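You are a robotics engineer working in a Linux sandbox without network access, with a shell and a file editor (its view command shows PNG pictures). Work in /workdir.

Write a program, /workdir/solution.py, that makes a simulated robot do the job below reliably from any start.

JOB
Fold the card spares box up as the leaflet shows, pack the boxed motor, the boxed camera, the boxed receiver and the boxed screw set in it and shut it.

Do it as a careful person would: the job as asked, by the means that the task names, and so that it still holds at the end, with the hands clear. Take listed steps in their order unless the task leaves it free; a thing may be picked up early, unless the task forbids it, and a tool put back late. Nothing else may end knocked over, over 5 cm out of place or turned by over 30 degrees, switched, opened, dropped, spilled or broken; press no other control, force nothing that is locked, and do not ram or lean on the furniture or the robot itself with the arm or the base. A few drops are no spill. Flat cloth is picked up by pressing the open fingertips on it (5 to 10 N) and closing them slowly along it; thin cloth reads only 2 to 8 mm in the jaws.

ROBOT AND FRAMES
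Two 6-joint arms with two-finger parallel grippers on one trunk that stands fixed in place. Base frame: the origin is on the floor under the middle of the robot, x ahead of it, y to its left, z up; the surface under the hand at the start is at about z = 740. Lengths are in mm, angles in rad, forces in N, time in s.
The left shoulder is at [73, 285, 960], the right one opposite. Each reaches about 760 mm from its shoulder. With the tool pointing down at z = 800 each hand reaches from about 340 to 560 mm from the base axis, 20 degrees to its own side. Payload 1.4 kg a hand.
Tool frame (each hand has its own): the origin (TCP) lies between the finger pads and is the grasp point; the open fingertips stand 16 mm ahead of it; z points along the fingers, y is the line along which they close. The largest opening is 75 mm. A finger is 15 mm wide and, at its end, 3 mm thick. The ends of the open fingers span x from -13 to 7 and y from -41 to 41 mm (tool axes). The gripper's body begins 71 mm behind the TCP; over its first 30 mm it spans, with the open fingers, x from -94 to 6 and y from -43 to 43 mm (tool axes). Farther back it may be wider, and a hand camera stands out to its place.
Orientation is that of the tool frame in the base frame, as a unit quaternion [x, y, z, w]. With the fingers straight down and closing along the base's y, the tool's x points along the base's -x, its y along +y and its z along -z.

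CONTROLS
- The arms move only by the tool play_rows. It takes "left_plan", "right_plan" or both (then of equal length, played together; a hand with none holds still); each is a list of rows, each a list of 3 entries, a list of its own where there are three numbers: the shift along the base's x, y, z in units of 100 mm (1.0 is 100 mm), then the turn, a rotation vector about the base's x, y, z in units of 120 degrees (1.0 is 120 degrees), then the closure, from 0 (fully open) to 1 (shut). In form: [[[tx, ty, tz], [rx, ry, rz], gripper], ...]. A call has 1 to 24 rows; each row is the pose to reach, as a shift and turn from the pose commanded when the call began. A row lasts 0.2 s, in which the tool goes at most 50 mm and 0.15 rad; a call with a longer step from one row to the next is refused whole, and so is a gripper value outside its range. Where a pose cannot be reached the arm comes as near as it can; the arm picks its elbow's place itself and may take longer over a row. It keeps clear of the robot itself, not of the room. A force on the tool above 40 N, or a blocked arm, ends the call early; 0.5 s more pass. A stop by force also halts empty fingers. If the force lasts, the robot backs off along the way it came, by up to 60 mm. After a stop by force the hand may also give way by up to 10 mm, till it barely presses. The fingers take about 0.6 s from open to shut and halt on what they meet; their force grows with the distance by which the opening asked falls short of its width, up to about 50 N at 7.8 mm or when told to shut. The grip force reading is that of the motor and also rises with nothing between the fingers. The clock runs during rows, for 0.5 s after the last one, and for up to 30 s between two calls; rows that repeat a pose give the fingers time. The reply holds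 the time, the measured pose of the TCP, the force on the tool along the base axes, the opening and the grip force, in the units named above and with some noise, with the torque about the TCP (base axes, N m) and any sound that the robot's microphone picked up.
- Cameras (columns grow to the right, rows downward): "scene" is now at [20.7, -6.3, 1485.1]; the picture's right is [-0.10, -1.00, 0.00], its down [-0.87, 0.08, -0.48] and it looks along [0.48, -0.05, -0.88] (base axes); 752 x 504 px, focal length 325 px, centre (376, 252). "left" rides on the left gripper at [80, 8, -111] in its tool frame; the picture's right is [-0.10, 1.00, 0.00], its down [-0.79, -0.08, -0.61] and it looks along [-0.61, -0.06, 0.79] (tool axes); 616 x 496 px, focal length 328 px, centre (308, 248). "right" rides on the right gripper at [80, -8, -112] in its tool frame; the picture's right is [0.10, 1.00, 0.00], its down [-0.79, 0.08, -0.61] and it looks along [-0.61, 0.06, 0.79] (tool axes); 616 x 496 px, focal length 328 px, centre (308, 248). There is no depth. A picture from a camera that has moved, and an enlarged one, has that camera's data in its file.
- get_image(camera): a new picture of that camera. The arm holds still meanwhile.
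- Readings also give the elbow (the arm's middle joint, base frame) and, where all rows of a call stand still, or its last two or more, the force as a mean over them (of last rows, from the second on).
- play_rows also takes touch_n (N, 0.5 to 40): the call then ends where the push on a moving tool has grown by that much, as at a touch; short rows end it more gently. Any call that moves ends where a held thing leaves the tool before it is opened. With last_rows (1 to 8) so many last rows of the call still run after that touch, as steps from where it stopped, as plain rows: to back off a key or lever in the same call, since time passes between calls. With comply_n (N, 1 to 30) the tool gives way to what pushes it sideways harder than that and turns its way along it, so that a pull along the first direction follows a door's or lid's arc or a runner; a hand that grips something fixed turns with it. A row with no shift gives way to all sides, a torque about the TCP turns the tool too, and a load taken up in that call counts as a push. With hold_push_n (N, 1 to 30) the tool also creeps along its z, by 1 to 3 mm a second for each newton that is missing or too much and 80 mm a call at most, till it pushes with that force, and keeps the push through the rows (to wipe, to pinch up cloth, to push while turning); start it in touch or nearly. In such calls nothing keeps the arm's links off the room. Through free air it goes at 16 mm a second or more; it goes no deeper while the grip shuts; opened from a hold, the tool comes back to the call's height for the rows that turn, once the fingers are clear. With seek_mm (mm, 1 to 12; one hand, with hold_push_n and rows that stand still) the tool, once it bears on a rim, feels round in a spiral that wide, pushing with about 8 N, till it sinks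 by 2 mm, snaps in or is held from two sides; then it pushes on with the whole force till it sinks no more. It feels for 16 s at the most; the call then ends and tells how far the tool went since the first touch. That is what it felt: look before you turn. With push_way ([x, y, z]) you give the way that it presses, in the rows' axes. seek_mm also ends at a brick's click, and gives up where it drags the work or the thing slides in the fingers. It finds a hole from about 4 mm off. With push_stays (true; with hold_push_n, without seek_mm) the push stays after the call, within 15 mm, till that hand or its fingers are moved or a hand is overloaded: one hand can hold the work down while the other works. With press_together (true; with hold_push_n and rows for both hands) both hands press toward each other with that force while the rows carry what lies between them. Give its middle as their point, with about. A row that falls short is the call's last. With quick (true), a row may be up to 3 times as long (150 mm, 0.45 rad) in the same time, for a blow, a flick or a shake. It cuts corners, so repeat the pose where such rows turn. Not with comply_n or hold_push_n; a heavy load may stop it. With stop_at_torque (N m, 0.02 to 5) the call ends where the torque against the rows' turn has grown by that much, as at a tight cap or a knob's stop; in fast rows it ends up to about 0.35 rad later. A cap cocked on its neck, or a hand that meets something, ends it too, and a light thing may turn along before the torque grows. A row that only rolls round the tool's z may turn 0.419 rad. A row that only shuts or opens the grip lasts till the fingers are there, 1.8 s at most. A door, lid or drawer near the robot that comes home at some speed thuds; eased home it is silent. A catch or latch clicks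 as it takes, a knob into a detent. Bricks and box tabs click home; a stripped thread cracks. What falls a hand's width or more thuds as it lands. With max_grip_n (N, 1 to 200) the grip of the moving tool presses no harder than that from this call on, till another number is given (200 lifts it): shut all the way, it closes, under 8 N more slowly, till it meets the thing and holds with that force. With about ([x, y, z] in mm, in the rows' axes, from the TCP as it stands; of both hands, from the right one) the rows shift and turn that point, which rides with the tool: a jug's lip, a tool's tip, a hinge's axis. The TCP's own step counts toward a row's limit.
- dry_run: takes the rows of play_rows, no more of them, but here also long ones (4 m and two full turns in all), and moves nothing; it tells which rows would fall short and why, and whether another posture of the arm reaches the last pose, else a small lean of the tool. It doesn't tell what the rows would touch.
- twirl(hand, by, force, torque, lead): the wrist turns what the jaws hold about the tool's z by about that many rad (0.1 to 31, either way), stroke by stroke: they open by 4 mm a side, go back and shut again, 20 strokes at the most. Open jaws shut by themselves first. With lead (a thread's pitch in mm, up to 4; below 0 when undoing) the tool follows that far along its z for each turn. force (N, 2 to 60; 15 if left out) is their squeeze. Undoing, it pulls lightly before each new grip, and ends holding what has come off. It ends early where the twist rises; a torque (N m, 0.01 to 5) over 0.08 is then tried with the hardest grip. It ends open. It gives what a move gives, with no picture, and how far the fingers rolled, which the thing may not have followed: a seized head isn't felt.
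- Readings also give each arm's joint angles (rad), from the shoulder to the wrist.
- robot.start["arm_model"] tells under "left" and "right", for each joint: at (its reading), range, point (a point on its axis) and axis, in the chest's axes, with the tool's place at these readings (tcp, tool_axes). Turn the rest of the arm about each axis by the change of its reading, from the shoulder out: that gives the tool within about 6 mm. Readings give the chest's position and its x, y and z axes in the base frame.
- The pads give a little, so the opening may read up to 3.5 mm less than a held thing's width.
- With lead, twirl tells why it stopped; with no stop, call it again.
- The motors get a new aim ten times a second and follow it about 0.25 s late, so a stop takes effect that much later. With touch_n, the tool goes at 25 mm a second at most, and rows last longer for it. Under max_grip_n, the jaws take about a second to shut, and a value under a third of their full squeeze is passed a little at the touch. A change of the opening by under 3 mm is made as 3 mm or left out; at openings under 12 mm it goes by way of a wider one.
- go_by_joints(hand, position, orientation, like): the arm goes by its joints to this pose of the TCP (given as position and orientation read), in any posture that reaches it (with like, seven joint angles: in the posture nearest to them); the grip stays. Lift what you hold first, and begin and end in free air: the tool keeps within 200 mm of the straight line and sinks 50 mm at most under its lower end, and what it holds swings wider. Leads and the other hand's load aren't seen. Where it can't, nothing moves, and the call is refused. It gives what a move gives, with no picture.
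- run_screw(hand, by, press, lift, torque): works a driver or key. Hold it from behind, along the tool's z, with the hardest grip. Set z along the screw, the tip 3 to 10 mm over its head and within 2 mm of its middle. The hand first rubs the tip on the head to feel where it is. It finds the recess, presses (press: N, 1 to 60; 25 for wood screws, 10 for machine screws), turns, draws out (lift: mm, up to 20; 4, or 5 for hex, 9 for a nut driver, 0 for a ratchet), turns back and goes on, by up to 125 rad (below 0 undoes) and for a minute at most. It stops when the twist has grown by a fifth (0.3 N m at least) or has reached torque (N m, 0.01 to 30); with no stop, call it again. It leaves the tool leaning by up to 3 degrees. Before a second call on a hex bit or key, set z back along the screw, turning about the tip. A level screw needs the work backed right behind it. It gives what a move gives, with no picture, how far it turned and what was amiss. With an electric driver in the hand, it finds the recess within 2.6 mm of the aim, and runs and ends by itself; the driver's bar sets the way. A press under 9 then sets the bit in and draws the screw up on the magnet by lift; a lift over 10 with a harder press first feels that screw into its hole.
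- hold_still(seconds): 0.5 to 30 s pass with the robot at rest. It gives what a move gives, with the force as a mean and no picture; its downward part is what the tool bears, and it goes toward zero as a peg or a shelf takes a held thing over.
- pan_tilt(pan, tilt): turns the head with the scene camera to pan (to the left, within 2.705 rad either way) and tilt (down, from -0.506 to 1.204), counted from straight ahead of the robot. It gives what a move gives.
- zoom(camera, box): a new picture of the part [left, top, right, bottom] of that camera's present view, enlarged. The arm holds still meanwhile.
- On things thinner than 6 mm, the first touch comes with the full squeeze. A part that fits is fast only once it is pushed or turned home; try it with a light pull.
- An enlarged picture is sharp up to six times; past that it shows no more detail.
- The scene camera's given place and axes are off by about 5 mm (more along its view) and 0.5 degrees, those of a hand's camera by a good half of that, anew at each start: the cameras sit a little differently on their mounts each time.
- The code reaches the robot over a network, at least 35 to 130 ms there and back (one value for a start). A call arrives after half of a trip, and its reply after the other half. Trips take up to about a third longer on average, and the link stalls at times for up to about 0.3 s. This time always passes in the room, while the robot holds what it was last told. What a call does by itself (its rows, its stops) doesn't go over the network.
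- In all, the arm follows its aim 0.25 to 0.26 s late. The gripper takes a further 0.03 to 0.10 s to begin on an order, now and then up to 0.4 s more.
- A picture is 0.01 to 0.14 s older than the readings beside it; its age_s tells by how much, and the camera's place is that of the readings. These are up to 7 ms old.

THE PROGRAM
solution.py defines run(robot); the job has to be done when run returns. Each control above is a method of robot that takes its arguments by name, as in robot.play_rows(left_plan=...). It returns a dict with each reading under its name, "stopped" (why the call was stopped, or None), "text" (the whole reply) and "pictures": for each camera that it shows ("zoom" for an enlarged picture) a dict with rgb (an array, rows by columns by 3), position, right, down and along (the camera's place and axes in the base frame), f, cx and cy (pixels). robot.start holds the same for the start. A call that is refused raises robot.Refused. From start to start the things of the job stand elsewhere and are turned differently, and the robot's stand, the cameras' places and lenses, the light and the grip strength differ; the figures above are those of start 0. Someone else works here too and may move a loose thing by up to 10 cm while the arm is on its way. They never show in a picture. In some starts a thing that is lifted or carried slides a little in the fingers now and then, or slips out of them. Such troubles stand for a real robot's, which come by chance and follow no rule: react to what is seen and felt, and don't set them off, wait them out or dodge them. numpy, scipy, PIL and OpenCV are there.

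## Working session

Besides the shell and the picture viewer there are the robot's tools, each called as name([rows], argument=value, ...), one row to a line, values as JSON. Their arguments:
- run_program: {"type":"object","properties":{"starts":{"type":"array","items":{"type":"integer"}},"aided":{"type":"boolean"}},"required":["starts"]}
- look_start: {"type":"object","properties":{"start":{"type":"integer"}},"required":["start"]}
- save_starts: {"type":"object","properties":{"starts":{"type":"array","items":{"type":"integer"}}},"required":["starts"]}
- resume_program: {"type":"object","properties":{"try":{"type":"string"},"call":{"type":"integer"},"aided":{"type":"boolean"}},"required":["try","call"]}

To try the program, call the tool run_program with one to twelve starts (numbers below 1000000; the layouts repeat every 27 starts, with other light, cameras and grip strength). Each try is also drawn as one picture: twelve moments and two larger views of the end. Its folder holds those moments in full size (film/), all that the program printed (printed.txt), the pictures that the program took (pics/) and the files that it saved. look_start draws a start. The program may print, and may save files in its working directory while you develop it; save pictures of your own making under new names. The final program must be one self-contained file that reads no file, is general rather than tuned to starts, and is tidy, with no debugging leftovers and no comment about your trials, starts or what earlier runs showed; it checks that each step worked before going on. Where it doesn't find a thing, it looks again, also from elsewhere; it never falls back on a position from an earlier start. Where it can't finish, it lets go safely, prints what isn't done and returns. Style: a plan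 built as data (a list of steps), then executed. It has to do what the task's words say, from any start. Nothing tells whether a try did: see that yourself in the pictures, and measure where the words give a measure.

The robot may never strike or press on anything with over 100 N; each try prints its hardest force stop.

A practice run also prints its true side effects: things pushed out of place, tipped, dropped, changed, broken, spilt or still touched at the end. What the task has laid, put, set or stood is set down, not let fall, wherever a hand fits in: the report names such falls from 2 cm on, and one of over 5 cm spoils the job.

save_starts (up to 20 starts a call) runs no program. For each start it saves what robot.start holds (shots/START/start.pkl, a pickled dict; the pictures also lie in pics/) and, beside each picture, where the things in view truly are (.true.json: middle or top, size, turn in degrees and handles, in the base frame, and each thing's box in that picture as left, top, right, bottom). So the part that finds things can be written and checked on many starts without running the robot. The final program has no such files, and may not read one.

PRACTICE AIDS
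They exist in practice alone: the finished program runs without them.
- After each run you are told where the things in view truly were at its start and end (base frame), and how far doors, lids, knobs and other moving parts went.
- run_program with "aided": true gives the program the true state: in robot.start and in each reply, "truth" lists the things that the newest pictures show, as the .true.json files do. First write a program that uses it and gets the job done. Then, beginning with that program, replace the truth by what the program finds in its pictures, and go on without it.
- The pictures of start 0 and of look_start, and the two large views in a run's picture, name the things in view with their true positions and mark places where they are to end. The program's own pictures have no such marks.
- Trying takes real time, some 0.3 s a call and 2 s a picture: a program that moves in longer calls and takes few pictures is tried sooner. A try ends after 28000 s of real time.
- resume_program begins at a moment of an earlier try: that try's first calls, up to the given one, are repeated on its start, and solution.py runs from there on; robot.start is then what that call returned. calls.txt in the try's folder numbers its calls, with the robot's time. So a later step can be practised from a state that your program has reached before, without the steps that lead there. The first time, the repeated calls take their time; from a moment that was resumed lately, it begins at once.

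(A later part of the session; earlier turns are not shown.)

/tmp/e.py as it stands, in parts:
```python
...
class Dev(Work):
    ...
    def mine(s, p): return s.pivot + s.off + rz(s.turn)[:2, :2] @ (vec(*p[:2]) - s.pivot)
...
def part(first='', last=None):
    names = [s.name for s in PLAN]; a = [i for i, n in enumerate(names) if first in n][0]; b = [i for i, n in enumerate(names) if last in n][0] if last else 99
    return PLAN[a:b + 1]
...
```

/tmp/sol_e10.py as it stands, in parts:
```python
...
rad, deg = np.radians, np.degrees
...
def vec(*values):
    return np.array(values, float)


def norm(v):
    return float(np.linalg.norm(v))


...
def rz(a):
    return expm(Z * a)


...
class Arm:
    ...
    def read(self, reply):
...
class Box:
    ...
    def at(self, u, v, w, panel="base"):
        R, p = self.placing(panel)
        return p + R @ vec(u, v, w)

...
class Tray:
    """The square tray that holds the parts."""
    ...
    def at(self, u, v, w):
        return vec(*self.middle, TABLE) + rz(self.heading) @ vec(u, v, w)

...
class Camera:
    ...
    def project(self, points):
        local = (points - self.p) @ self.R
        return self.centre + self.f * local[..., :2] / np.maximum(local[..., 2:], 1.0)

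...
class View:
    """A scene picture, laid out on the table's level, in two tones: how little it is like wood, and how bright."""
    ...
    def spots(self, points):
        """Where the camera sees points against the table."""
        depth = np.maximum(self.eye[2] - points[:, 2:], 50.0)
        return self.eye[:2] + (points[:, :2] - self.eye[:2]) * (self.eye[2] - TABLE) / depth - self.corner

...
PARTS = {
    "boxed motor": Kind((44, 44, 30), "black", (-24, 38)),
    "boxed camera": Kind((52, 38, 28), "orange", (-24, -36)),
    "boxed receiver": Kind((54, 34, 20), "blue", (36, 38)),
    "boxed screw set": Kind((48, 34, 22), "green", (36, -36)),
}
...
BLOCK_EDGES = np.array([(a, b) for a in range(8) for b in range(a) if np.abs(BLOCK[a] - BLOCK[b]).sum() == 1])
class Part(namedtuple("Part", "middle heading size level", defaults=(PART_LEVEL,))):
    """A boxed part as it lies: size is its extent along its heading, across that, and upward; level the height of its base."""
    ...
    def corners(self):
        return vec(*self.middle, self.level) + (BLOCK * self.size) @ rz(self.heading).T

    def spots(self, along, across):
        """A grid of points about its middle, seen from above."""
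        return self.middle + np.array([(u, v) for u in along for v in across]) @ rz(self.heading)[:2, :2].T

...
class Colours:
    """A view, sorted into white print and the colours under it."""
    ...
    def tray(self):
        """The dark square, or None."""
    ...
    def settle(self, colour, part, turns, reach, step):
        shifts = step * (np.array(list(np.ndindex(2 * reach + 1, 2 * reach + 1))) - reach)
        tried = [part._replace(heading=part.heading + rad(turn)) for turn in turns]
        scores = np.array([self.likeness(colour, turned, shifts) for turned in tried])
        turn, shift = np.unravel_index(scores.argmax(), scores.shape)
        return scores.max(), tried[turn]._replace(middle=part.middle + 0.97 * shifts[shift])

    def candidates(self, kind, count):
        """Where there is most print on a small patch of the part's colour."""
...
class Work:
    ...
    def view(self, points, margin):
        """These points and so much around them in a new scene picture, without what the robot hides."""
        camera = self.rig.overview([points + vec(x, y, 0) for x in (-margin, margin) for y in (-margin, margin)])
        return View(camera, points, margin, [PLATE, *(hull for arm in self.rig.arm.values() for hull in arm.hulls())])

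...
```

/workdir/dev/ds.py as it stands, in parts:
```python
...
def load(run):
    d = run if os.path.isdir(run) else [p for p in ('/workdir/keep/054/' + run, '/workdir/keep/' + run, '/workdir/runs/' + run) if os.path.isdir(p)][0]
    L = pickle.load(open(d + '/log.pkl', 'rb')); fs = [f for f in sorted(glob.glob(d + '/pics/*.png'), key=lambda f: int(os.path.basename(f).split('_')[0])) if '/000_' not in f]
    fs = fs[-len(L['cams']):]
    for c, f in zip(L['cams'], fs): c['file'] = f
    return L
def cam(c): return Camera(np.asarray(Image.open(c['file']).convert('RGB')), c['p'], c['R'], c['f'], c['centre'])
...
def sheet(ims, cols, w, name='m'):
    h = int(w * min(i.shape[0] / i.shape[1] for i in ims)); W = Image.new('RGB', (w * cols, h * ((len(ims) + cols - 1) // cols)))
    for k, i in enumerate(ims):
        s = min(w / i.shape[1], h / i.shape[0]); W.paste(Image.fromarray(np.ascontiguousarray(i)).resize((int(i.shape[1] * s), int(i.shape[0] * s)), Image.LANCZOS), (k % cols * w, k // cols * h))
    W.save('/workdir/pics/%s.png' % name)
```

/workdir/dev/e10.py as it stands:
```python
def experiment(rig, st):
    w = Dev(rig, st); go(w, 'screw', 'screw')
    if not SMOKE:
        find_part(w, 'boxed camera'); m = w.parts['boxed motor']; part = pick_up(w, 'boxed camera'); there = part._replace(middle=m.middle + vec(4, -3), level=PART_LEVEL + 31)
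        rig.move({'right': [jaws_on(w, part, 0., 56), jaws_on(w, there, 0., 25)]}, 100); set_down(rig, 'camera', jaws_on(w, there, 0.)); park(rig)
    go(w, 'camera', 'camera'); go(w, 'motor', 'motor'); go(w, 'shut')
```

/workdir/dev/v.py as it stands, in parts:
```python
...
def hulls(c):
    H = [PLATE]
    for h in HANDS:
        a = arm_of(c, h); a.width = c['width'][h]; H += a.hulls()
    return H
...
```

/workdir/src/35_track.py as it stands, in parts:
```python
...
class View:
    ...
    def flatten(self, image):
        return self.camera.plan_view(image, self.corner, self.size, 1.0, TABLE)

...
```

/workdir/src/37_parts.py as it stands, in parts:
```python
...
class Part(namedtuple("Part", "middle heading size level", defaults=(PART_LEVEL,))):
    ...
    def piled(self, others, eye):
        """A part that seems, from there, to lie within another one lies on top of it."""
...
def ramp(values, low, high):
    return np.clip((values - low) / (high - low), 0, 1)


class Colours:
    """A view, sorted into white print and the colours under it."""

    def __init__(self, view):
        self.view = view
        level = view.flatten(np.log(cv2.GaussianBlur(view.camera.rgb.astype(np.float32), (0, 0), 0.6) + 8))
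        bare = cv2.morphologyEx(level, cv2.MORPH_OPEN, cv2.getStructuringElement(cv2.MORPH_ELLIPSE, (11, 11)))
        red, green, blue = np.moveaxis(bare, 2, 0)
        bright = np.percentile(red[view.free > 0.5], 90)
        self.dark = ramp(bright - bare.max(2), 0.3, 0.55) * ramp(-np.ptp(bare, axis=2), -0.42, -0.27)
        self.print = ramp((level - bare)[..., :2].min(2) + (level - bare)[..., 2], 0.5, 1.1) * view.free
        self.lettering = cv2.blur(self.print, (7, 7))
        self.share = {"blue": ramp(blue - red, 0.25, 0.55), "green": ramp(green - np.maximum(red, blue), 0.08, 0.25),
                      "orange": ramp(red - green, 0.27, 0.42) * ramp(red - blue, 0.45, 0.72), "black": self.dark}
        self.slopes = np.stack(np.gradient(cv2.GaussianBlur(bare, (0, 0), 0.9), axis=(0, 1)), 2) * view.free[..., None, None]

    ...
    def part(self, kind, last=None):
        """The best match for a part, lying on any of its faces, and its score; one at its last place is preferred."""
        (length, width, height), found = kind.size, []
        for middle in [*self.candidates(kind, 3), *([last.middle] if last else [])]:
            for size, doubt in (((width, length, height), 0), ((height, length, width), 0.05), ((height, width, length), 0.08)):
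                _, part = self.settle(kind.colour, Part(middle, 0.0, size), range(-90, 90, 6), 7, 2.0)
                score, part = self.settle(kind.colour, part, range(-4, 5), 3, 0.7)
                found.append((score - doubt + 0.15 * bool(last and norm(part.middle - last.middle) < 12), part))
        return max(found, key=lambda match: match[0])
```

resume_program(try="071_start8", call=404, aided=true)

```text
start 8: the program ran to its end; ended at 1423 s after 144 calls; force stops 0; side effects: boxed camera was let fall 3 cm into its place; picture: runs/072_start8/film.png
truly, at the start (base frame, mm): card spares box middle [455.0, 180.0, 741.0], turned -101.0 degrees; boxed motor middle [348.0, -44.0, 759.0], turned -96.0 degrees; card spares box inside top [457.0, 179.0, 743.0], turned -101.0 degrees; boxed camera middle [345.0, -134.0, 758.0], turned -88.0 degrees; boxed receiver middle [440.0, -50.0, 754.0], turned -96.0 degrees; boxed screw set middle [437.0, -140.0, 755.0], turned -88.0 degrees; card spares box inner wall middle [307.0, 207.0, 741.0], turned to 0.0 degrees (shut 90.0, open 0.0); card spares box wall top middle [332.0, 202.0, 741.0], turned to -0.0 degrees (shut 90.0, open 0.0); card spares box front wall middle [358.0, 198.0, 741.0], turned to -0.0 degrees (shut 90.0, open 0.0); card spares box right front ear middle [333.0, 81.0, 741.0], turned to -0.0 degrees (shut 90.0, open 0.0); card spares box right side middle [433.0, 62.0, 741.0], turned to 0.0 degrees (shut 90.0, open 0.0); card spares box left front ear middle [377.0, 315.0, 741.0], turned to -0.0 degrees (shut 90.0, open 0.0); order tray middle [393.0, -92.0, 745.0], turned -92.0 degrees; card spares box left side middle [477.0, 297.0, 741.0], turned to 0.0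 degrees (shut 90.0, open 0.0); card spares box back wall middle [553.0, 161.0, 741.0], turned to -0.0 degrees (shut 90.0, open 0.0); card spares box right back ear middle [530.0, 45.0, 741.0], turned to 0.0 degrees (shut 90.0, open 0.0)
truly, at the end (base frame, mm): card spares box middle [362.0, 166.0, 741.0], turned -76.0 degrees; boxed motor middle [331.0, 198.0, 758.0], turned -77.0 degrees; card spares box inside top [363.0, 166.0, 743.0], turned -76.0 degrees; boxed camera middle [352.0, 125.0, 757.0], turned 13.0 degrees; boxed receiver middle [389.0, 212.0, 753.0], turned -76.0 degrees; boxed screw set middle [403.0, 139.0, 760.0], turned 103.0 degrees; card spares box left lid wing middle [344.0, 257.0, 767.0], turned to 87.7 degrees (shut 90.0, open 0.0); card spares box left side middle [338.0, 259.0, 764.0], turned to 89.7 degrees (shut 90.0, open 0.0); card spares box left front ear middle [274.0, 214.0, 764.0], turned to 89.6 degrees (shut 90.0, open 0.0); card spares box left back ear middle [416.0, 253.0, 764.0], turned to 89.4 degrees (shut 90.0, open 0.0); card spares box lid middle [368.0, 167.0, 784.0], turned to 94.4 degrees (shut 90.0, open 0.0); card spares box wall top middle [290.0, 148.0, 786.0], turned to 91.8 degrees (shut 90.0, open 0.0); card spares box lid flap middle [298.0, 150.0, 764.0], turned to 83.6 degrees (shut 90.0, open 0.0); card spares box inner wall middle [293.0, 149.0, 764.0], turned to 88.7 degrees (shut 90.0, open 0.0); card spares box front wall middle [287.0, 147.0, 764.0], turned to 89.4 degrees (shut 90.0, open 0.0); card spares box back wall middle [437.0, 185.0, 764.0], turned to 87.3 degrees (shut 90.0, open 0.0)
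truly, parts that move: card spares box inner wall turns from 90 (shut) to 0 (open) degrees: 0 at the start, 0 to 108.5 on the way, 88.7 at the end; card spares box wall top turns from 90 (shut) to 0 (open) degrees: -0 at the start, -0 to 97.7 on the way, 91.8 at the end; card spares box front wall turns from 90 (shut) to 0 (open) degrees: -0 at the start, -0 to 98.3 on the way, 89.4 at the end; card spares box right front ear turns from 90 (shut) to 0 (open) degrees: -0 at the start, -16.8 to 155.6 on the way, 89.6 at the end; card spares box right side turns from 90 (shut) to 0 (open) degrees: 0 at the start, 0 to 143.6 on the way, 89.5 at the end; card spares box left front ear turns from 90 (shut) to 0 (open) degrees: -0 at the start, -23 to 139 on the way, 89.6 at the end; card spares box left side turns from 90 (shut) to 0 (open) degrees: 0 at the start, 0 to 145.9 on the way, 89.7 at the end; card spares box back wall turns from 90 (shut) to 0 (open) degrees: -0 at the start, -0 to 90.6 on the way, 87.3 at the end
pack the boxed camera: the right hand did not get hold of the boxed camera
```

```bash
cd /workdir; export OMP_NUM_THREADS=1; dev/oo 072_start8 | sed -n '1,/M shut the lid/p' | cut -c1-200; python3 dev/m.py 072_start8 4 320 404-470
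```

```text
M pack the boxed screw set 0
 sight boxed screw set True uv [ 35. -48.2] hd -1 size (22, 34, 48) err [-1.1 0.1] 3 z 767 tilt 90
 sight boxed screw set True uv [ 144.1 -170.4] hd 15 size (22, 48, 34) err [-0.1 -1. ] 0 z 761 tilt 90
431 LOOK 341,155,-13 m0.63 err -1,-1,-0.6 F=90 top=76 in=103 B=35(45!) lid=-1 tk=49 L=90 lfe=90 lbe=91 lw=88(95!) R=90 rfe=90 rbe=87 rw=85
 sight boxed screw set True 1.29 uv [ 33.6 -35.2] hd -1 size (22, 48, 34) err [-0.8 -0.4] 0 z 760 tilt 90
LEFT []
M end
 sight boxed camera True uv [ 70.2 -279.9] hd 15 size (38, 52, 28) err [-0.7 -1.4] -2 z 758 tilt 0
M pack the boxed camera 0
 sight boxed camera True uv [ 56.5 -227.6] hd 14 size (38, 52, 28) err [-14.9 0.4] -1 z 788 tilt 0
 MOVED? boxed camera true shift [14.9 -0.4]
 sight boxed camera True uv [ 50.2 -228.9] hd 16 size (28, 52, 38) err [-21.3 0.8] 1 z 788 tilt 0
FAILED pack the boxed camera the right hand did not get hold of the boxed camera
464 LOOK 341,155,-13 m0.64 err -1,-1,-0.6 B=35(45!) lw=88(95!) 
 sight boxed camera True 1.19 uv [ 67.4 -212.1] hd 19 size (38, 52, 28) err [-15.4 -1.3] 1 z 788 tilt 0
M pack the boxed camera 1
 sight boxed camera True uv [ 82.7 -211.7] hd 16 size (38, 52, 28) err [-0.4 -4.6] -2 z 788 tilt 0
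 MOVED? boxed camera true shift [0.4 4.6]
 sight boxed camera True uv [ 82.6 -211. ] hd 17 size (38, 52, 28) err [-0.4 -3.9] -1 z 788 tilt 0
485 LOOK 341,155,-13 m0.64 err -1,-1,-0.5 B=35(46!) lw=88(94!) 
 sight boxed camera True 1.00 uv [-17.7 -36. ] hd 88 size (38, 52, 28) err [-0.6 0.2] -2 z 757 tilt 0
LEFT []
M end
M pack the boxed motor 0
 sight boxed motor True uv [ 71.9 -213.1] hd 18 size (44, 44, 30) err [-0.9 -0.6] 1 z 759 tilt 0
500 LOOK 341,155,-13 m0.65 err -1,-1,-0.5 B=35(46!) lw=88(94!) 
 sight boxed motor True 1.50 uv [-21.9 40.7] hd -1 size (44, 44, 30) err [-0.5 0.6] -2 z 758 tilt 0
LEFT []
M end
M shut the lid 0
/workdir/runs/072_start8 3 (1280, 214)
```

View /workdir/pics/m.png

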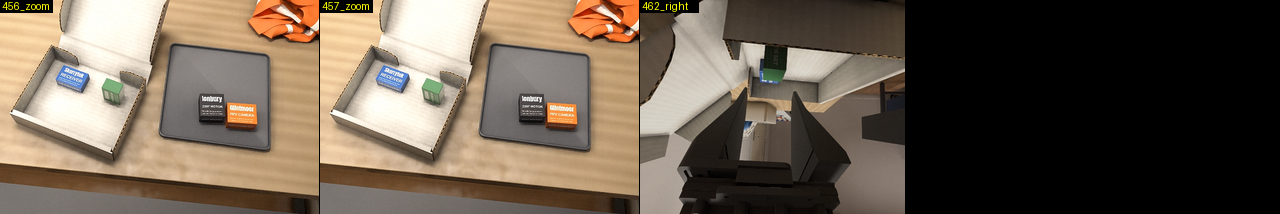

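```bash
cd /workdir; export OMP_NUM_THREADS=1; ls runs/072_start8/pics/*.png | xargs -n1 basename | tr '\n' ' '; cat > dev/c2.py <<'P'
import sys
exec(open('/workdir/dev/ds.py').read())
L=load('072_start8'); st=L['states']['pack the boxed camera 0']['extra']; ims=[]
cs=[c for c in L['cams'] if c.get('tag')=='sight' and 'camera' in c.get('step','')]
for c in cs[:4]:
    camera=cam(c); tray=Tray(st['tray'],st['tray_heading']); pts=np.array([tray.at(u,v,0) for u in(-120,120) for v in(-120,120)])
    C=Colours(View(camera,pts,60,[])); im=camera.rgb.copy()
    for k,col in (('boxed camera',(255,0,255)),('boxed motor',(0,255,0))):
        s,p=C.part(PARTS[k],Part(*st['parts'][k])); print(c['file'][-12:],k,round(s,2),p)
        px=camera.project(p.corners())
        for a,b in BLOCK_EDGES: cv2.line(im,tuple(px[a].astype(int)),tuple(px[b].astype(int)),col,1)
    x,y=px.mean(0).astype(int); ims.append(im[y-90:y+70,x-90:x+110])
sheet(ims,4,320)
P
python3 dev/c2.py
```

```text
456_zoom.png 457_zoom.png 462_right.png 471_zoom.png 475_right.png 485_zoom.png 486_zoom.png 487_zoom.png 491_right.png 500_zoom.png 504_right.png 507_zoom.png 519_zoom.png 520_zoom.png 521_zoom.png 525_right.png 528_zoom.png 541_zoom.png 542_zoom.png 543_zoom.png 547_right.png 556_zoom.png 557_zoom.png 565_zoom.png 574_zoom.png 581_zoom.png 597_zoom.png 605_zoom.png 606_zoom.png 500_zoom.png boxed camera 1.15 Part(middle=array([356.1, -82. ]), heading=np.float64(0.0), size=(38, 52, 28), level=743.0)
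500_zoom.png boxed motor 0.91 Part(middle=array([345. , -79.1]), heading=np.float64(-1.5184364492350668), size=(44, 44, 30), level=743.0)
507_zoom.png boxed camera 1.14 Part(middle=array([356.1, -82.4]), heading=np.float64(0.0), size=(38, 52, 28), level=743.0)
507_zoom.png boxed motor 0.92 Part(middle=array([345. , -79.1]), heading=np.float64(-1.5184364492350668), size=(44, 44, 30), level=743.0)
520_zoom.png boxed camera 1.19 Part(middle=array([371.1, -69. ]), heading=np.float64(0.08726646259971649), size=(38, 52, 28), level=743.0)
520_zoom.png boxed motor 1.0 Part(middle=array([330.1, -65.6]), heading=np.float64(0.03490658503988659), size=(30, 44, 44), level=743.0)
521_zoom.png boxed camera 1.19 Part(middle=array([371.1, -69.3]), heading=np.float64(0.05235987755982989), size=(38, 52, 28), level=743.0)
521_zoom.png boxed motor 1.01 Part(middle=array([330.1, -65.6]), heading=np.float64(0.017453292519943295), size=(30, 44, 44), level=743.0)
```

View /workdir/pics/m.png

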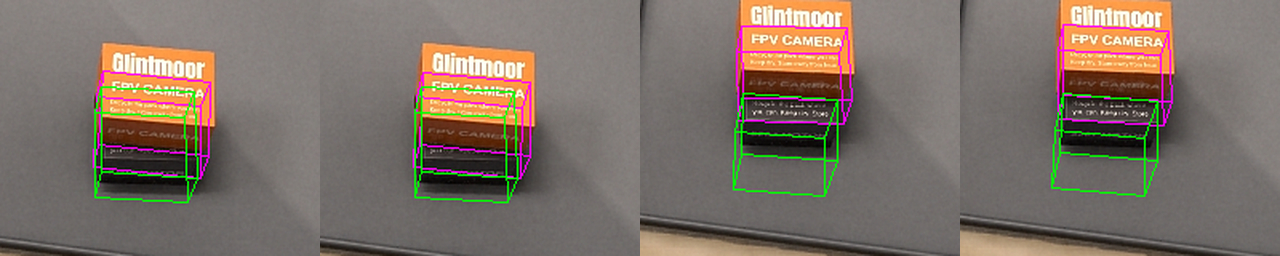

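```bash
cd /workdir; export OMP_NUM_THREADS=1; cat > dev/c2.py <<'P'
import sys
exec(open('/workdir/dev/ds.py').read())
np.set_printoptions(precision=2)
L=load('072_start8'); st=L['states']['pack the boxed camera 0']['extra']; ims=[]
cs=[c for c in L['cams'] if c.get('tag')=='sight' and 'camera' in c.get('step','')]
c=cs[0]; camera=cam(c); tray=Tray(st['tray'],st['tray_heading']); pts=np.array([tray.at(u,v,0) for u in(-120,120) for v in(-120,120)])
C=Colours(View(camera,pts,60,[])); print(list(C.candidates(PARTS['boxed camera'],3)))
for x in range(350,380,2): print(x, [round(float(C.settle('orange',Part(vec(x,-82),0.,(38,52,28),lv),range(-3,4),1,1.)[0]),2) for lv in (743,773)],end='; ')
s=C.view.spots(Part(vec(370,-82),0.,(38,52,28)).corners()).mean(0).astype(int); cut=lambda a:np.repeat((np.clip(a[s[0]-60:s[0]+60,s[1]-60:s[1]+60],0,1)*255).astype(np.uint8)[...,None],3,2)
sheet([cut(C.share['orange']),cut(C.print),cut(np.linalg.norm(C.slopes,axis=(2,3))*5)],3,240)
P
python3 dev/c2.py
```

```text
[array([353.44, -87.22]), array([198.1 ,  41.26]), array([199.06,  -4.76])]
350 [0.98, 0.92]; 352 [0.96, 0.9]; 354 [1.11, 1.04]; 356 [1.14, 1.09]; 358 [1.12, 1.09]; 360 [1.0, 0.89]; 362 [0.92, 0.74]; 364 [0.9, 0.66]; 366 [0.96, 0.54]; 368 [1.04, 0.56]; 370 [1.13, 0.56]; 372 [1.12, 0.51]; 374 [0.99, 0.35]; 376 [0.84, 0.29]; 378 [0.71, 0.31]; 
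```

View /workdir/pics/m.png

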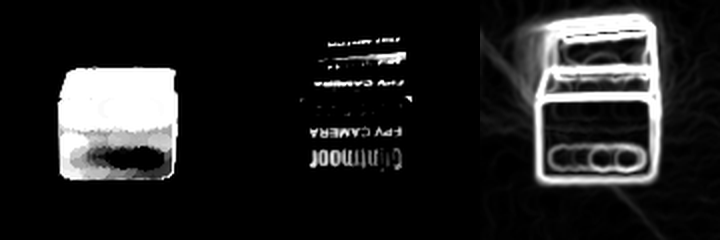

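```bash
cd /workdir; for k in motor camera receiver "screw set"; do echo "$k: $(cat runs/07[01]_*/out.txt | grep -a "sight boxed $k \(True\|False\) [0-9]" | sed "s/.*sight boxed $k //" | awk '{print $2}' | sort -n | tr '\n' ' ')"; done; cat runs/07[01]_*/out.txt | grep -a "sight.*False"; cat dev/w1.py | head -40; ls keep
```

```text
motor: 1.35 1.35 1.35 1.38 1.40 1.41 1.42 1.43 1.43 1.44 1.44 1.45 1.45 1.45 1.47 1.47 1.49 1.50 1.54 1.54 1.55 1.55 1.58 
camera: 0.97 1.00 1.15 1.16 1.22 1.24 1.28 1.31 1.33 1.33 1.34 1.34 1.34 1.37 1.37 1.37 1.38 1.39 1.39 1.40 1.44 1.57 
receiver: 1.35 1.37 1.40 1.40 1.41 1.41 1.42 1.42 1.42 1.44 1.44 1.45 1.45 1.47 1.47 1.47 1.48 1.51 1.52 1.52 1.52 
screw set: 0.99 1.18 1.24 1.44 1.46 1.46 1.47 1.47 1.49 1.50 1.50 1.50 1.50 1.51 1.51 1.51 1.52 1.52 1.52 1.53 1.53 1.53 1.53 
"""evaluate tray and part finding"""
exec(open('/workdir/dev/v.py').read())
import multiprocessing, sys
cv2.setNumThreads(1)
def one(d):
    L=load(d); out=[]; st=[v['extra'] for v in L['states'].values()]
    if not st or 'turn' not in st[0]: return out
    st=st[0]; mine=lambda p: st['pivot']+st['off']+rz(st['turn'])[:2,:2]@(vec(*p[:2])-st['pivot'])
    lev=[c for c in L['cams'] if c['kind']=='scene'][2]
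    for i,c in enumerate(L['cams']):
        if c['kind']!='scene' or not (i==0 or c['tag'] in ('tray','inside') or c['tag']=='look' and c['step'].startswith('pack')): continue
        k=cam(c).placed(lev['p'],lev['R']); h,w=k.rgb.shape[:2]
        rays=np.array([[(u-k.centre[0])/k.f,(v-k.centre[1])/k.f,1] for u in (0,w) for v in (0,h)])@k.R.T
        pts=(k.p+rays*((740-k.p[2])/rays[:,2:])).clip((150,-450,740),(620,330,740))
        t=time.time(); v=View(k,pts,0,hulls(c)); C=Colours(v); tag='%s %d %s'%(d[-11:],c['n'],c['tag'] or 'wide')
        if c['tag'] in ('','tray'):
            tr=C.tray(); T=c['T']['order tray']
            out.append((tag,'tray',1,*(vec(99,99,99) if tr is None else np.r_[tr.middle-mine(T['centre']),deg(tr.heading-st['turn'])-T['yaw']-90]),True,None))
        for name,kind in PARTS.items():
            T=c['T'][name]; sp=v.spots(vec(*mine(T['centre']),760)[None])[0]
            vis=T['n']==c['n'] and all(C.pick(v.free,sp+np.array(o))>.5 and (0<sp+o).all() and (sp+o<v.size).all() for o in ((30,30),(-30,30),(30,-30),(-30,-30)))
            gone=not any(C.pick(v.free,sp+np.array(o))>.5 and (0<sp+o).all() and (sp+o<v.size).all() for o in ((40,40),(-40,40),(40,-40),(-40,-40),(0,0)))
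            if not vis and not gone: continue
            s,p=C.part(kind); per=90 if 'motor' in name else 180
            out.append((tag,name,s,*(p.middle-mine(T['centre'])),(deg(p.heading-st['turn'])-T['yaw']-90+per/2)%per-per/2,vis,p.size[2]==kind.size[2]))
    return out
if __name__=='__main__':
    runs=[r for r in sorted(glob.glob('/workdir/keep/0[56][0-9]/*')) if len(sys.argv)<2 or any(a in r for a in sys.argv[1:])]
    t=time.time(); R=sum(multiprocessing.Pool(2).map(one,runs,1),[]); print(time.time()-t)
    for name in ['tray',*PARTS]:
        A=np.array([r[2:6] for r in R if r[1]==name and r[6]]); G=[r[2] for r in R if r[1]==name and not r[6]]
        print(name,len(A),'score',np.round(np.percentile(A[:,0],(0,5,50)),2).tolist(),'med',np.median(A[:,1:],0),'95%',np.percentile(np.abs(A[:,1:]),95,axis=0),'absent',np.round(sorted(G)[-3:],2).tolist())
    n=0
    for r in R:
        if r[6] and (max(abs(r[3]),abs(r[4]))>4.5 or abs(r[5])>6 or r[7] is False) and n<30: n+=1; print(r[0],r[1],'%.2f'%r[2],vec(*r[3:6]),r[7])
044_start1
048_start1
054
055
056
057
058
060
062
064
065
066
067
068
069
070
071_start18
071_start19
071_start2
071_start20
071_start23
071_start28
071_start31
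071_start37
071_start39
071_start52
071_start8
071_start9
50_fold_052.py
src_048
src_056
src_061
src_066
src_068
src_069
src_070
src_071
x059_start27
```

```bash
cd /workdir; export OMP_NUM_THREADS=1 OPENBLAS_NUM_THREADS=1; mkdir -p keep/071; mv keep/071_start* keep/071/; cat > dev/w3.py <<'P'
"""part finding on the sight pictures; K = opening kernel, CL = closing of the shares"""
exec(open('/workdir/dev/v.py').read())
import multiprocessing, sys
cv2.setNumThreads(1)
exec(open('/workdir/src/37_parts.py').read().replace('(11, 11)','(%s, %s)'%((os.environ.get('K','11'),)*2)))
def one(d):
    L=load(d); out=[]; st=[v['extra'] for v in L['states'].values()]
    if not st or 'turn' not in st[0]: return out
    st=st[-1]; mine=lambda p: st['pivot']+st['off']+rz(st['turn'])[:2,:2]@(vec(*p[:2])-st['pivot'])
    cs=[c for c in L['cams'] if c['kind']=='scene' and c.get('tag')=='sight']
    for c in cs[:1]+cs[-1:]:
        k=cam(c); h,w=k.rgb.shape[:2]; tray=Tray(st['tray'],st['tray_heading']); b=c['T']['card spares box']['centre']
        pts=np.array([tray.at(u,v,0) for u in(-120,120) for v in(-120,120)]+[vec(b[0]+u,b[1]+70,740) for u in(-30,50)])
        v=View(k,pts,60,hulls(c)); C=Colours(v); tag='%s %d'%(d[-11:],c['n'])
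        if os.environ.get('CL'):
            for col in ('orange','blue','green'): C.share[col]=cv2.morphologyEx(C.share[col],cv2.MORPH_CLOSE,cv2.getStructuringElement(cv2.MORPH_ELLIPSE,(int(os.environ['CL']),)*2))
        for name,kind in PARTS.items():
            T=c['T'][name]; s,p=C.part(kind); per=90 if 'motor' in name else 180
            free=v.free; sp=v.spots(vec(*mine(T['centre']),760)[None])[0].astype(int); v.free=free.copy(); cv2.circle(v.free,(int(sp[1]),int(sp[0])),52,0,-1)
            keep=C.share,C.slopes,C.print,C.lettering; C.share={a:x*v.free for a,x in C.share.items()}; C.slopes=C.slopes*v.free[...,None,None]; C.print=C.print*v.free; C.lettering=C.lettering*v.free
            absent=C.part(kind)[0]; C.share,C.slopes,C.print,C.lettering=keep; v.free=free
            out.append((tag,name,s,*(p.middle-mine(T['centre'])),(deg(p.heading-st['turn'])-T['yaw']-90+per/2)%per-per/2,absent,p.size[2]==kind.size[2]))
    return out
if __name__=='__main__':
    runs=sorted(glob.glob('/workdir/keep/0[67][0189]/*start*'))
    R=sum(multiprocessing.Pool(2).map(one,runs,1),[])
    for name in PARTS:
        A=np.array([r[2:7] for r in R if r[1]==name])
        print(name[6:],len(A),'low',np.round(np.sort(A[:,0])[:4],2).tolist(),'med %.2f'%np.median(A[:,0]),'95%',np.percentile(np.abs(A[:,1:4]),95,axis=0),'absent',np.round(np.sort(A[:,4])[-3:],2).tolist())
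    for r in [r for r in R if max(abs(r[3]),abs(r[4]))>5 or abs(r[5])>7 or not r[7]][:8]: print('  ',r[0],r[1],'%.2f'%r[2],vec(*r[3:6]),r[7])
P
time python3 dev/w3.py; K=15 python3 dev/w3.py; CL=17 python3 dev/w3.py
```

```text
motor 80 low [1.19, 1.2, 1.22, 1.22] med 1.39 95% [1.8 2.  2. ] absent [0.91, 0.92, 0.92]
camera 80 low [0.14, 0.5, 0.95, 0.96] med 1.37 95% [2.4 2.7 2.1] absent [0.71, 0.73, 0.74]
receiver 80 low [1.15, 1.15, 1.16, 1.16] med 1.30 95% [1.3 1.5 2.2] absent [0.58, 0.59, 0.7]
screw set 80 low [1.05, 1.31, 1.31, 1.31] med 1.39 95% [1.6 2.  1.9] absent [0.57, 0.57, 0.58]
   068_start17 403 boxed motor 1.27 [-6.4  1.8 -0.8] True
   069_start22 405 boxed motor 1.28 [-5.8  1.3 -2.2] True
   /071_start2 394 boxed camera 0.14 [ -82.5 -241.9   13.9] True
   071_start23 408 boxed motor 1.32 [-6.3  1.5  1.6] True
   /071_start8 449 boxed camera 0.50 [-122.2  -87.5   20.4] True
   /071_start8 449 boxed screw set 1.05 [ -1.1  -0.7 -89.6] False
Still running in the background as job /tmp/bash_jobs.1000/c069a23d8eca (pid 14675).
real	6m6.314s
user	11m3.035s
sys	0m1.731s
```

```bash
cd /workdir; kill -- -$(cat /tmp/bash_jobs.1000/c069a23d8eca/pid); export OMP_NUM_THREADS=1; sed -n '/^class View/,/^def \|^class [A-UW-Z]/p' src/35_track.py | head -50; cat > dev/c2.py <<'P'
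exec(open('/workdir/dev/v.py').read())
np.set_printoptions(precision=2)
ims=[]
for d in ('071_start2','071_start8','071_start20'):
    L=load('/workdir/keep/071/'+d); st=list(L['states'].values())[-1]['extra']; c=[c for c in L['cams'] if c['kind']=='scene' and c.get('tag')=='sight'][-1]
    mine=lambda p: st['pivot']+st['off']+rz(st['turn'])[:2,:2]@(vec(*p[:2])-st['pivot'])
    k=cam(c); tray=Tray(st['tray'],st['tray_heading']); b=c['T']['card spares box']['centre']
    pts=np.array([tray.at(u,v,0) for u in(-120,120) for v in(-120,120)]+[vec(b[0]+u,b[1]+70,740) for u in(-30,50)])
    v=View(k,pts,60,hulls(c)); C=Colours(v); p=vec(*mine(c['T']['boxed camera']['centre']),771); s=v.spots(p[None])[0].astype(int)
    cut=lambda a:a[s[0]-45:s[0]+45,s[1]-45:s[1]+45]
    rgb=cut(v.flatten(k.rgb.astype(np.float32))).astype(np.uint8); ims+=[rgb,np.repeat((cut(C.share['orange'])*255).astype(np.uint8)[...,None],3,2)]
    print(d,[np.percentile(rgb[30:60,25:65].reshape(-1,3),q,axis=0) for q in (5,25,50)])
sheet(ims,6,200)
P
python3 dev/c2.py
```

```text
class View:
    """A scene picture, laid out on the table's level, in two tones: how little it is like wood, and how bright."""

    def __init__(self, camera, points, margin, hidden):
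        self.camera, self.eye, self.corner, self.levels = camera, camera.p, np.zeros(2), {}
        spots = self.spots(points)
        self.corner = np.floor(spots.min(0) - margin)
        self.size = (8 * np.ceil((np.ptp(spots, axis=0) + 2 * margin) / 8)).astype(int)
        level = np.log(camera.rgb.astype(np.float32) + 8)
        self.tones = self.flatten(np.dstack([level[..., 2] - level[..., 0], level[..., 2]]) * GAIN.astype(np.float32))
        self.free = self.flatten(np.pad(np.ones(np.subtract(level.shape[:2], 2), np.float32), 1))
        for shape in hidden:
            cv2.fillConvexPoly(self.free, cv2.convexHull(self.pixels(shape)), 0.0, shift=4)

    def flatten(self, image):
        return self.camera.plan_view(image, self.corner, self.size, 1.0, TABLE)

    def spots(self, points):
        """Where the camera sees points against the table."""
        depth = np.maximum(self.eye[2] - points[:, 2:], 50.0)
        return self.eye[:2] + (points[:, :2] - self.eye[:2]) * (self.eye[2] - TABLE) / depth - self.corner

    def point(self, spot, level):
        return self.eye[:2] + (spot + self.corner - self.eye[:2]) * (self.eye[2] - level) / (self.eye[2] - TABLE)

    def pixels(self, points):
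        return np.ascontiguousarray(np.round(16 * self.spots(points)[:, ::-1]), np.int32)

    def paint(self, box):
        points, R, p = box_corners(box)
        pixels = self.pixels(points)
        normals = np.einsum("nij,nj->ni", R[FACE_OWNER], FACE_NORMAL)
        facing = np.flatnonzero(np.sum((self.eye - points[FACE_CORNER]) * normals, 1) > 0)
        inner = np.sum((self.eye - p) * R[:, :, 2], 1, keepdims=True) > 0
        upright = np.where(inner, LOOKS["inside"], LOOKS["outside"])
        tones = upright + (LOOKS["up"] - upright) * np.maximum(np.where(inner, 1, -1) * R[:, 2:, 2], -0.2)
        tones[:, 1] -= UNDER_LID * inner[:, 0] * np.interp(box.folds["back wall"] + box.folds["lid"], (85, 120), (0, 1.2))
        tones = ((np.where(FACE_CUT[:, None], LOOKS["cut"], tones[FACE_OWNER]) - LOOKS["table"]) * GAIN * 200 + 128).tolist()
        image = np.full((*self.size, 2), 128, np.uint8)
        order = painting_order(self.eye, points, pixels, R, p)
        for face in facing[np.argsort(order[FACE_OWNER[facing]], kind="stable")]:
            cv2.fillPoly(image, [pixels[FACES[face][1]]], tones[face], shift=4)
        return image

    @staticmethod
    def detail(image, scale):
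        """What is left of an image between grains of this size and five times that."""
        while scale > 1:
            image, scale = cv2.resize(image, None, fx=0.5, fy=0.5, interpolation=cv2.INTER_LINEAR), scale // 2
        image = image.astype(np.float32)
071_start2 [array([208., 149.,  94.]), array([225., 154., 104.]), array([232., 162., 115.])]
071_start8 [array([224., 164., 102.]), array([241., 170., 112.]), array([250., 180., 129.])]
071_start20 [array([217., 147.,  79.]), array([227., 150.,  87.]), array([233., 163., 109.])]
```

View /workdir/pics/m.png

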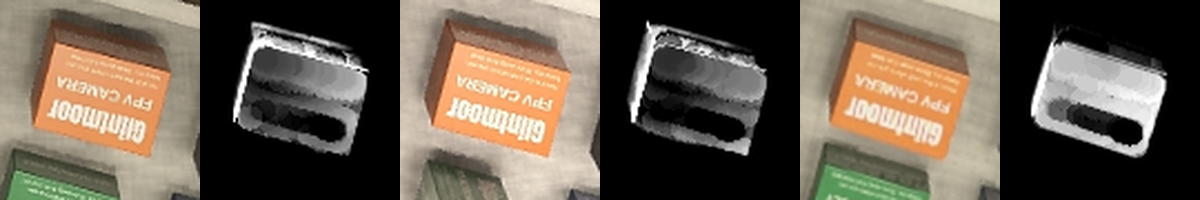

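```bash
cd /workdir; export OMP_NUM_THREADS=1; cat > dev/c2.py <<'P'
exec(open('/workdir/dev/v.py').read())
np.set_printoptions(precision=2)
import multiprocessing
def one(d):
    L=load(d); st=[v['extra'] for v in L['states'].values()]; out=[]
    if not st or 'turn' not in st[-1]: return []
    st=st[-1]; cs=[c for c in L['cams'] if c['kind']=='scene' and c.get('tag')=='sight']
    mine=lambda p: st['pivot']+st['off']+rz(st['turn'])[:2,:2]@(vec(*p[:2])-st['pivot'])
    for c in cs[:1]+cs[-1:]:
        k=cam(c); tray=Tray(st['tray'],st['tray_heading']); b=c['T']['card spares box']['centre']
        pts=np.array([tray.at(u,v,0) for u in(-120,120) for v in(-120,120)]+[vec(b[0]+u,b[1]+70,740) for u in(-30,50)])
        v=View(k,pts,60,hulls(c)); p=vec(*mine(c['T']['boxed camera']['centre']),771); s=v.spots(p[None])[0].astype(int)
        level = v.flatten(np.log(cv2.GaussianBlur(k.rgb.astype(np.float32), (0, 0), 0.6) + 8))
        bare = cv2.morphologyEx(level, cv2.MORPH_OPEN, cv2.getStructuringElement(cv2.MORPH_ELLIPSE, (11, 11)))
        rg=bare[...,0]-bare[...,1]; rb=bare[...,0]-bare[...,2]; f=v.free>.5; warm=f&(rb>np.percentile(rb[f],60))
        top=np.s_[s[0]-14:s[0]+14,s[1]-18:s[1]+18]
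        out.append((d[-11:],c['n'],np.percentile(rg[f],75),*np.percentile(rg[warm],(50,90)),*np.percentile(rg[top],(10,50)),np.percentile(rb[f],75),*np.percentile(rb[warm],(50,90)),*np.percentile(rb[top],(10,50))))
    return out
R=sum(multiprocessing.Pool(2).map(one,sorted(glob.glob('/workdir/keep/0[67][0189]/*start*'))),[])
R.sort(key=lambda r:r[6]-r[2])
for r in R[:8]+R[-3:]: print(r[0],r[1],np.array(r[2:7]),np.array(r[7:]))
A=np.array([r[2:] for r in R]); print(np.percentile(A,(0,50,100),axis=0)); print(np.percentile(A[:,2]-A[:,0],(0,50,90,100)),np.percentile(A[:,3]-A[:,0],(0,10,50)))
P
python3 dev/c2.py
```

```text
/071_start8 449 [0.18 0.19 0.35 0.25 0.3 ] [0.46 0.47 0.81 0.57 0.67]
/071_start2 394 [0.17 0.18 0.37 0.27 0.32] [0.5  0.52 0.93 0.6  0.68]
069_start22 405 [0.18 0.19 0.36 0.31 0.36] [0.49 0.51 0.86 0.61 0.7 ]
068_start22 406 [0.18 0.19 0.37 0.29 0.36] [0.5  0.51 0.86 0.57 0.72]
071_start23 408 [0.21 0.22 0.41 0.3  0.41] [0.55 0.57 0.98 0.67 0.87]
070_start22 395 [0.18 0.19 0.37 0.29 0.38] [0.49 0.51 0.87 0.58 0.74]
069_start26 390 [0.19 0.19 0.39 0.34 0.39] [0.49 0.5  0.91 0.7  0.77]
071_start20 408 [0.17 0.17 0.32 0.29 0.38] [0.49 0.5  0.72 0.63 0.9 ]
/071_start9 336 [0.19 0.2  0.33 0.37 0.64] [0.42 0.43 0.57 0.75 1.65]
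/070_start9 336 [0.19 0.2  0.33 0.38 0.65] [0.42 0.43 0.58 0.77 1.66]
070_start11 358 [0.12 0.13 0.51 0.37 0.58] [0.34 0.37 1.15 0.85 1.71]
[[0.12 0.13 0.27 0.25 0.3  0.34 0.37 0.53 0.57 0.67]
 [0.18 0.19 0.4  0.39 0.55 0.48 0.49 0.91 0.79 1.47]
 [0.23 0.24 0.65 0.48 0.66 0.57 0.59 1.5  1.23 1.86]]
[0.06 0.25 0.38 0.44] [0.07 0.13 0.21]
```

```bash
cd /workdir; export OMP_NUM_THREADS=1 OPENBLAS_NUM_THREADS=1; python3 - <<'P'
s=open('src/37_parts.py').read()
s=s.replace('''        self.share = {"blue"''','''        wood = [np.clip(np.percentile((red - other)[view.free > 0.5], 75), *span) for other, span in ((green, (0.16, 0.24)), (blue, (0.44, 0.58)))]
        self.share = {"blue"''').replace('ramp(red - green, 0.27, 0.42) * ramp(red - blue, 0.45, 0.72)','ramp(red - green - wood[0], 0.06, 0.14) * ramp(red - blue - wood[1], 0.03, 0.17)')
open('src/37_parts.py','w').write(s)
s=open('dev/w3.py').read()
s=s.replace("for name,kind in PARTS.items():","for name,kind in [(k,v) for k,v in PARTS.items() if os.environ.get('P','') in k]:").replace("for name in PARTS:\n","for name in [k for k in PARTS if os.environ.get('P','') in k]:\n")
s=s.replace("        for name,kind in [","        if c is cs[0]: t=Colours(View(k,pts[:4],40,hulls(c))).tray(); e=vec(99,99) if t is None else t.middle-mine(c['T']['order tray']['centre']); norm(e)>4 and print('tray',tag,e)\n        for name,kind in [")
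open('dev/w3.py','w').write(s)
P
time P=camera python3 dev/w3.py
```

```text
camera 80 low [0.39, 1.05, 1.06, 1.08] med 1.39 95% [2.3 2.2 2.1] absent [0.72, 0.74, 0.74]
   /071_start8 449 boxed camera 0.39 [-128.7  -94.1  -73.6] True
real	1m21.450s
user	2m28.848s
sys	0m1.606s
```

```bash
cd /workdir; export OMP_NUM_THREADS=1 OPENBLAS_NUM_THREADS=1; sed -i 's/self.candidates(kind, 3)/self.candidates(kind, 5)/' src/37_parts.py; P=camera CL=17 python3 dev/w3.py; P=camera K=15 python3 dev/w3.py
```

```text
camera 80 low [1.09, 1.11, 1.12, 1.12] med 1.39 95% [2.1 2.2 2.7] absent [0.75, 0.77, 0.81]
camera 80 low [1.0, 1.12, 1.14, 1.16] med 1.50 95% [1.7 2.2 1.9] absent [0.76, 0.9, 0.91]
```

```bash
cd /workdir; export OMP_NUM_THREADS=1 OPENBLAS_NUM_THREADS=1; python3 - <<'P'
s=open('src/37_parts.py').read()
a=s.index('        wood = [np.clip'); b=s.index('        self.slopes =')
s=s[:a]+'''        redder, warmer = (tone - np.clip(np.percentile(tone[view.free > 0.5], 75), *wood)
                          for tone, wood in ((red - green, (0.16, 0.24)), (red - blue, (0.44, 0.58))))
        orange = (ramp(redder, 0.06, 0.14) * ramp(warmer, 0.03, 0.17)).astype(np.float32)
        self.share = {"blue": ramp(blue - red, 0.25, 0.55), "green": ramp(green - np.maximum(red, blue), 0.08, 0.25),
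                      "orange": cv2.morphologyEx(orange, cv2.MORPH_CLOSE, disc(17)), "black": self.dark}
'''+s[b:]
s=s.replace("cv2.getStructuringElement(cv2.MORPH_ELLIPSE, (11, 11))","disc(11)").replace('''class Colours:''','''def disc(size):
    return cv2.getStructuringElement(cv2.MORPH_ELLIPSE, (size, size))


class Colours:''')
open('src/37_parts.py','w').write(s)
P
cat > dev/c2.py <<'P'
exec(open('/workdir/dev/ds.py').read())
L=load('072_start8'); st=L['states']['pack the boxed camera 0']['extra']
cs=[c for c in L['cams'] if c.get('tag')=='sight' and 'camera' in c.get('step','')]
for c in cs[:4]:
    camera=cam(c); tray=Tray(st['tray'],st['tray_heading']); pts=np.array([tray.at(u,v,0) for u in(-120,120) for v in(-120,120)])
    C=Colours(View(camera,pts,60,[])); s,p=C.part(PARTS['boxed camera']); q=p.piled([Part(*st['parts']['boxed motor'])],C.view.eye)
    print(round(s,2),p.middle,q.middle,q.level,p.size,c['T']['boxed camera']['centre']+np.r_[st['off'],0],C.part(PARTS['boxed motor'],Part(*st['parts']['boxed motor'])))
P
python3 dev/c2.py
```

```text
1.27 [370.6 -83. ] [355.8 -79.5] 773.0 (38, 52, 28) [354. -78. 788.] (np.float64(0.9140327429618553), Part(middle=array([345. , -79.1]), heading=np.float64(-1.5184364492350668), size=(44, 44, 30), level=743.0))
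1.28 [370.9 -83. ] [356.1 -79.5] 773.0 (38, 52, 28) [354. -78. 788.] (np.float64(0.9194149560442841), Part(middle=array([345. , -79.1]), heading=np.float64(-1.5184364492350668), size=(44, 44, 30), level=743.0))
1.25 [385.7 -68.6] [385.7 -68.6] 743.0 (38, 52, 28) [369. -64. 788.] (np.float64(1.001682220491874), Part(middle=array([330.1, -65.6]), heading=np.float64(0.03490658503988659), size=(30, 44, 44), level=743.0))
1.25 [385.7 -68.6] [385.7 -68.6] 743.0 (38, 52, 28) [369. -64. 788.] (np.float64(1.0111956553263914), Part(middle=array([330.1, -65.6]), heading=np.float64(0.017453292519943295), size=(30, 44, 44), level=743.0))
```

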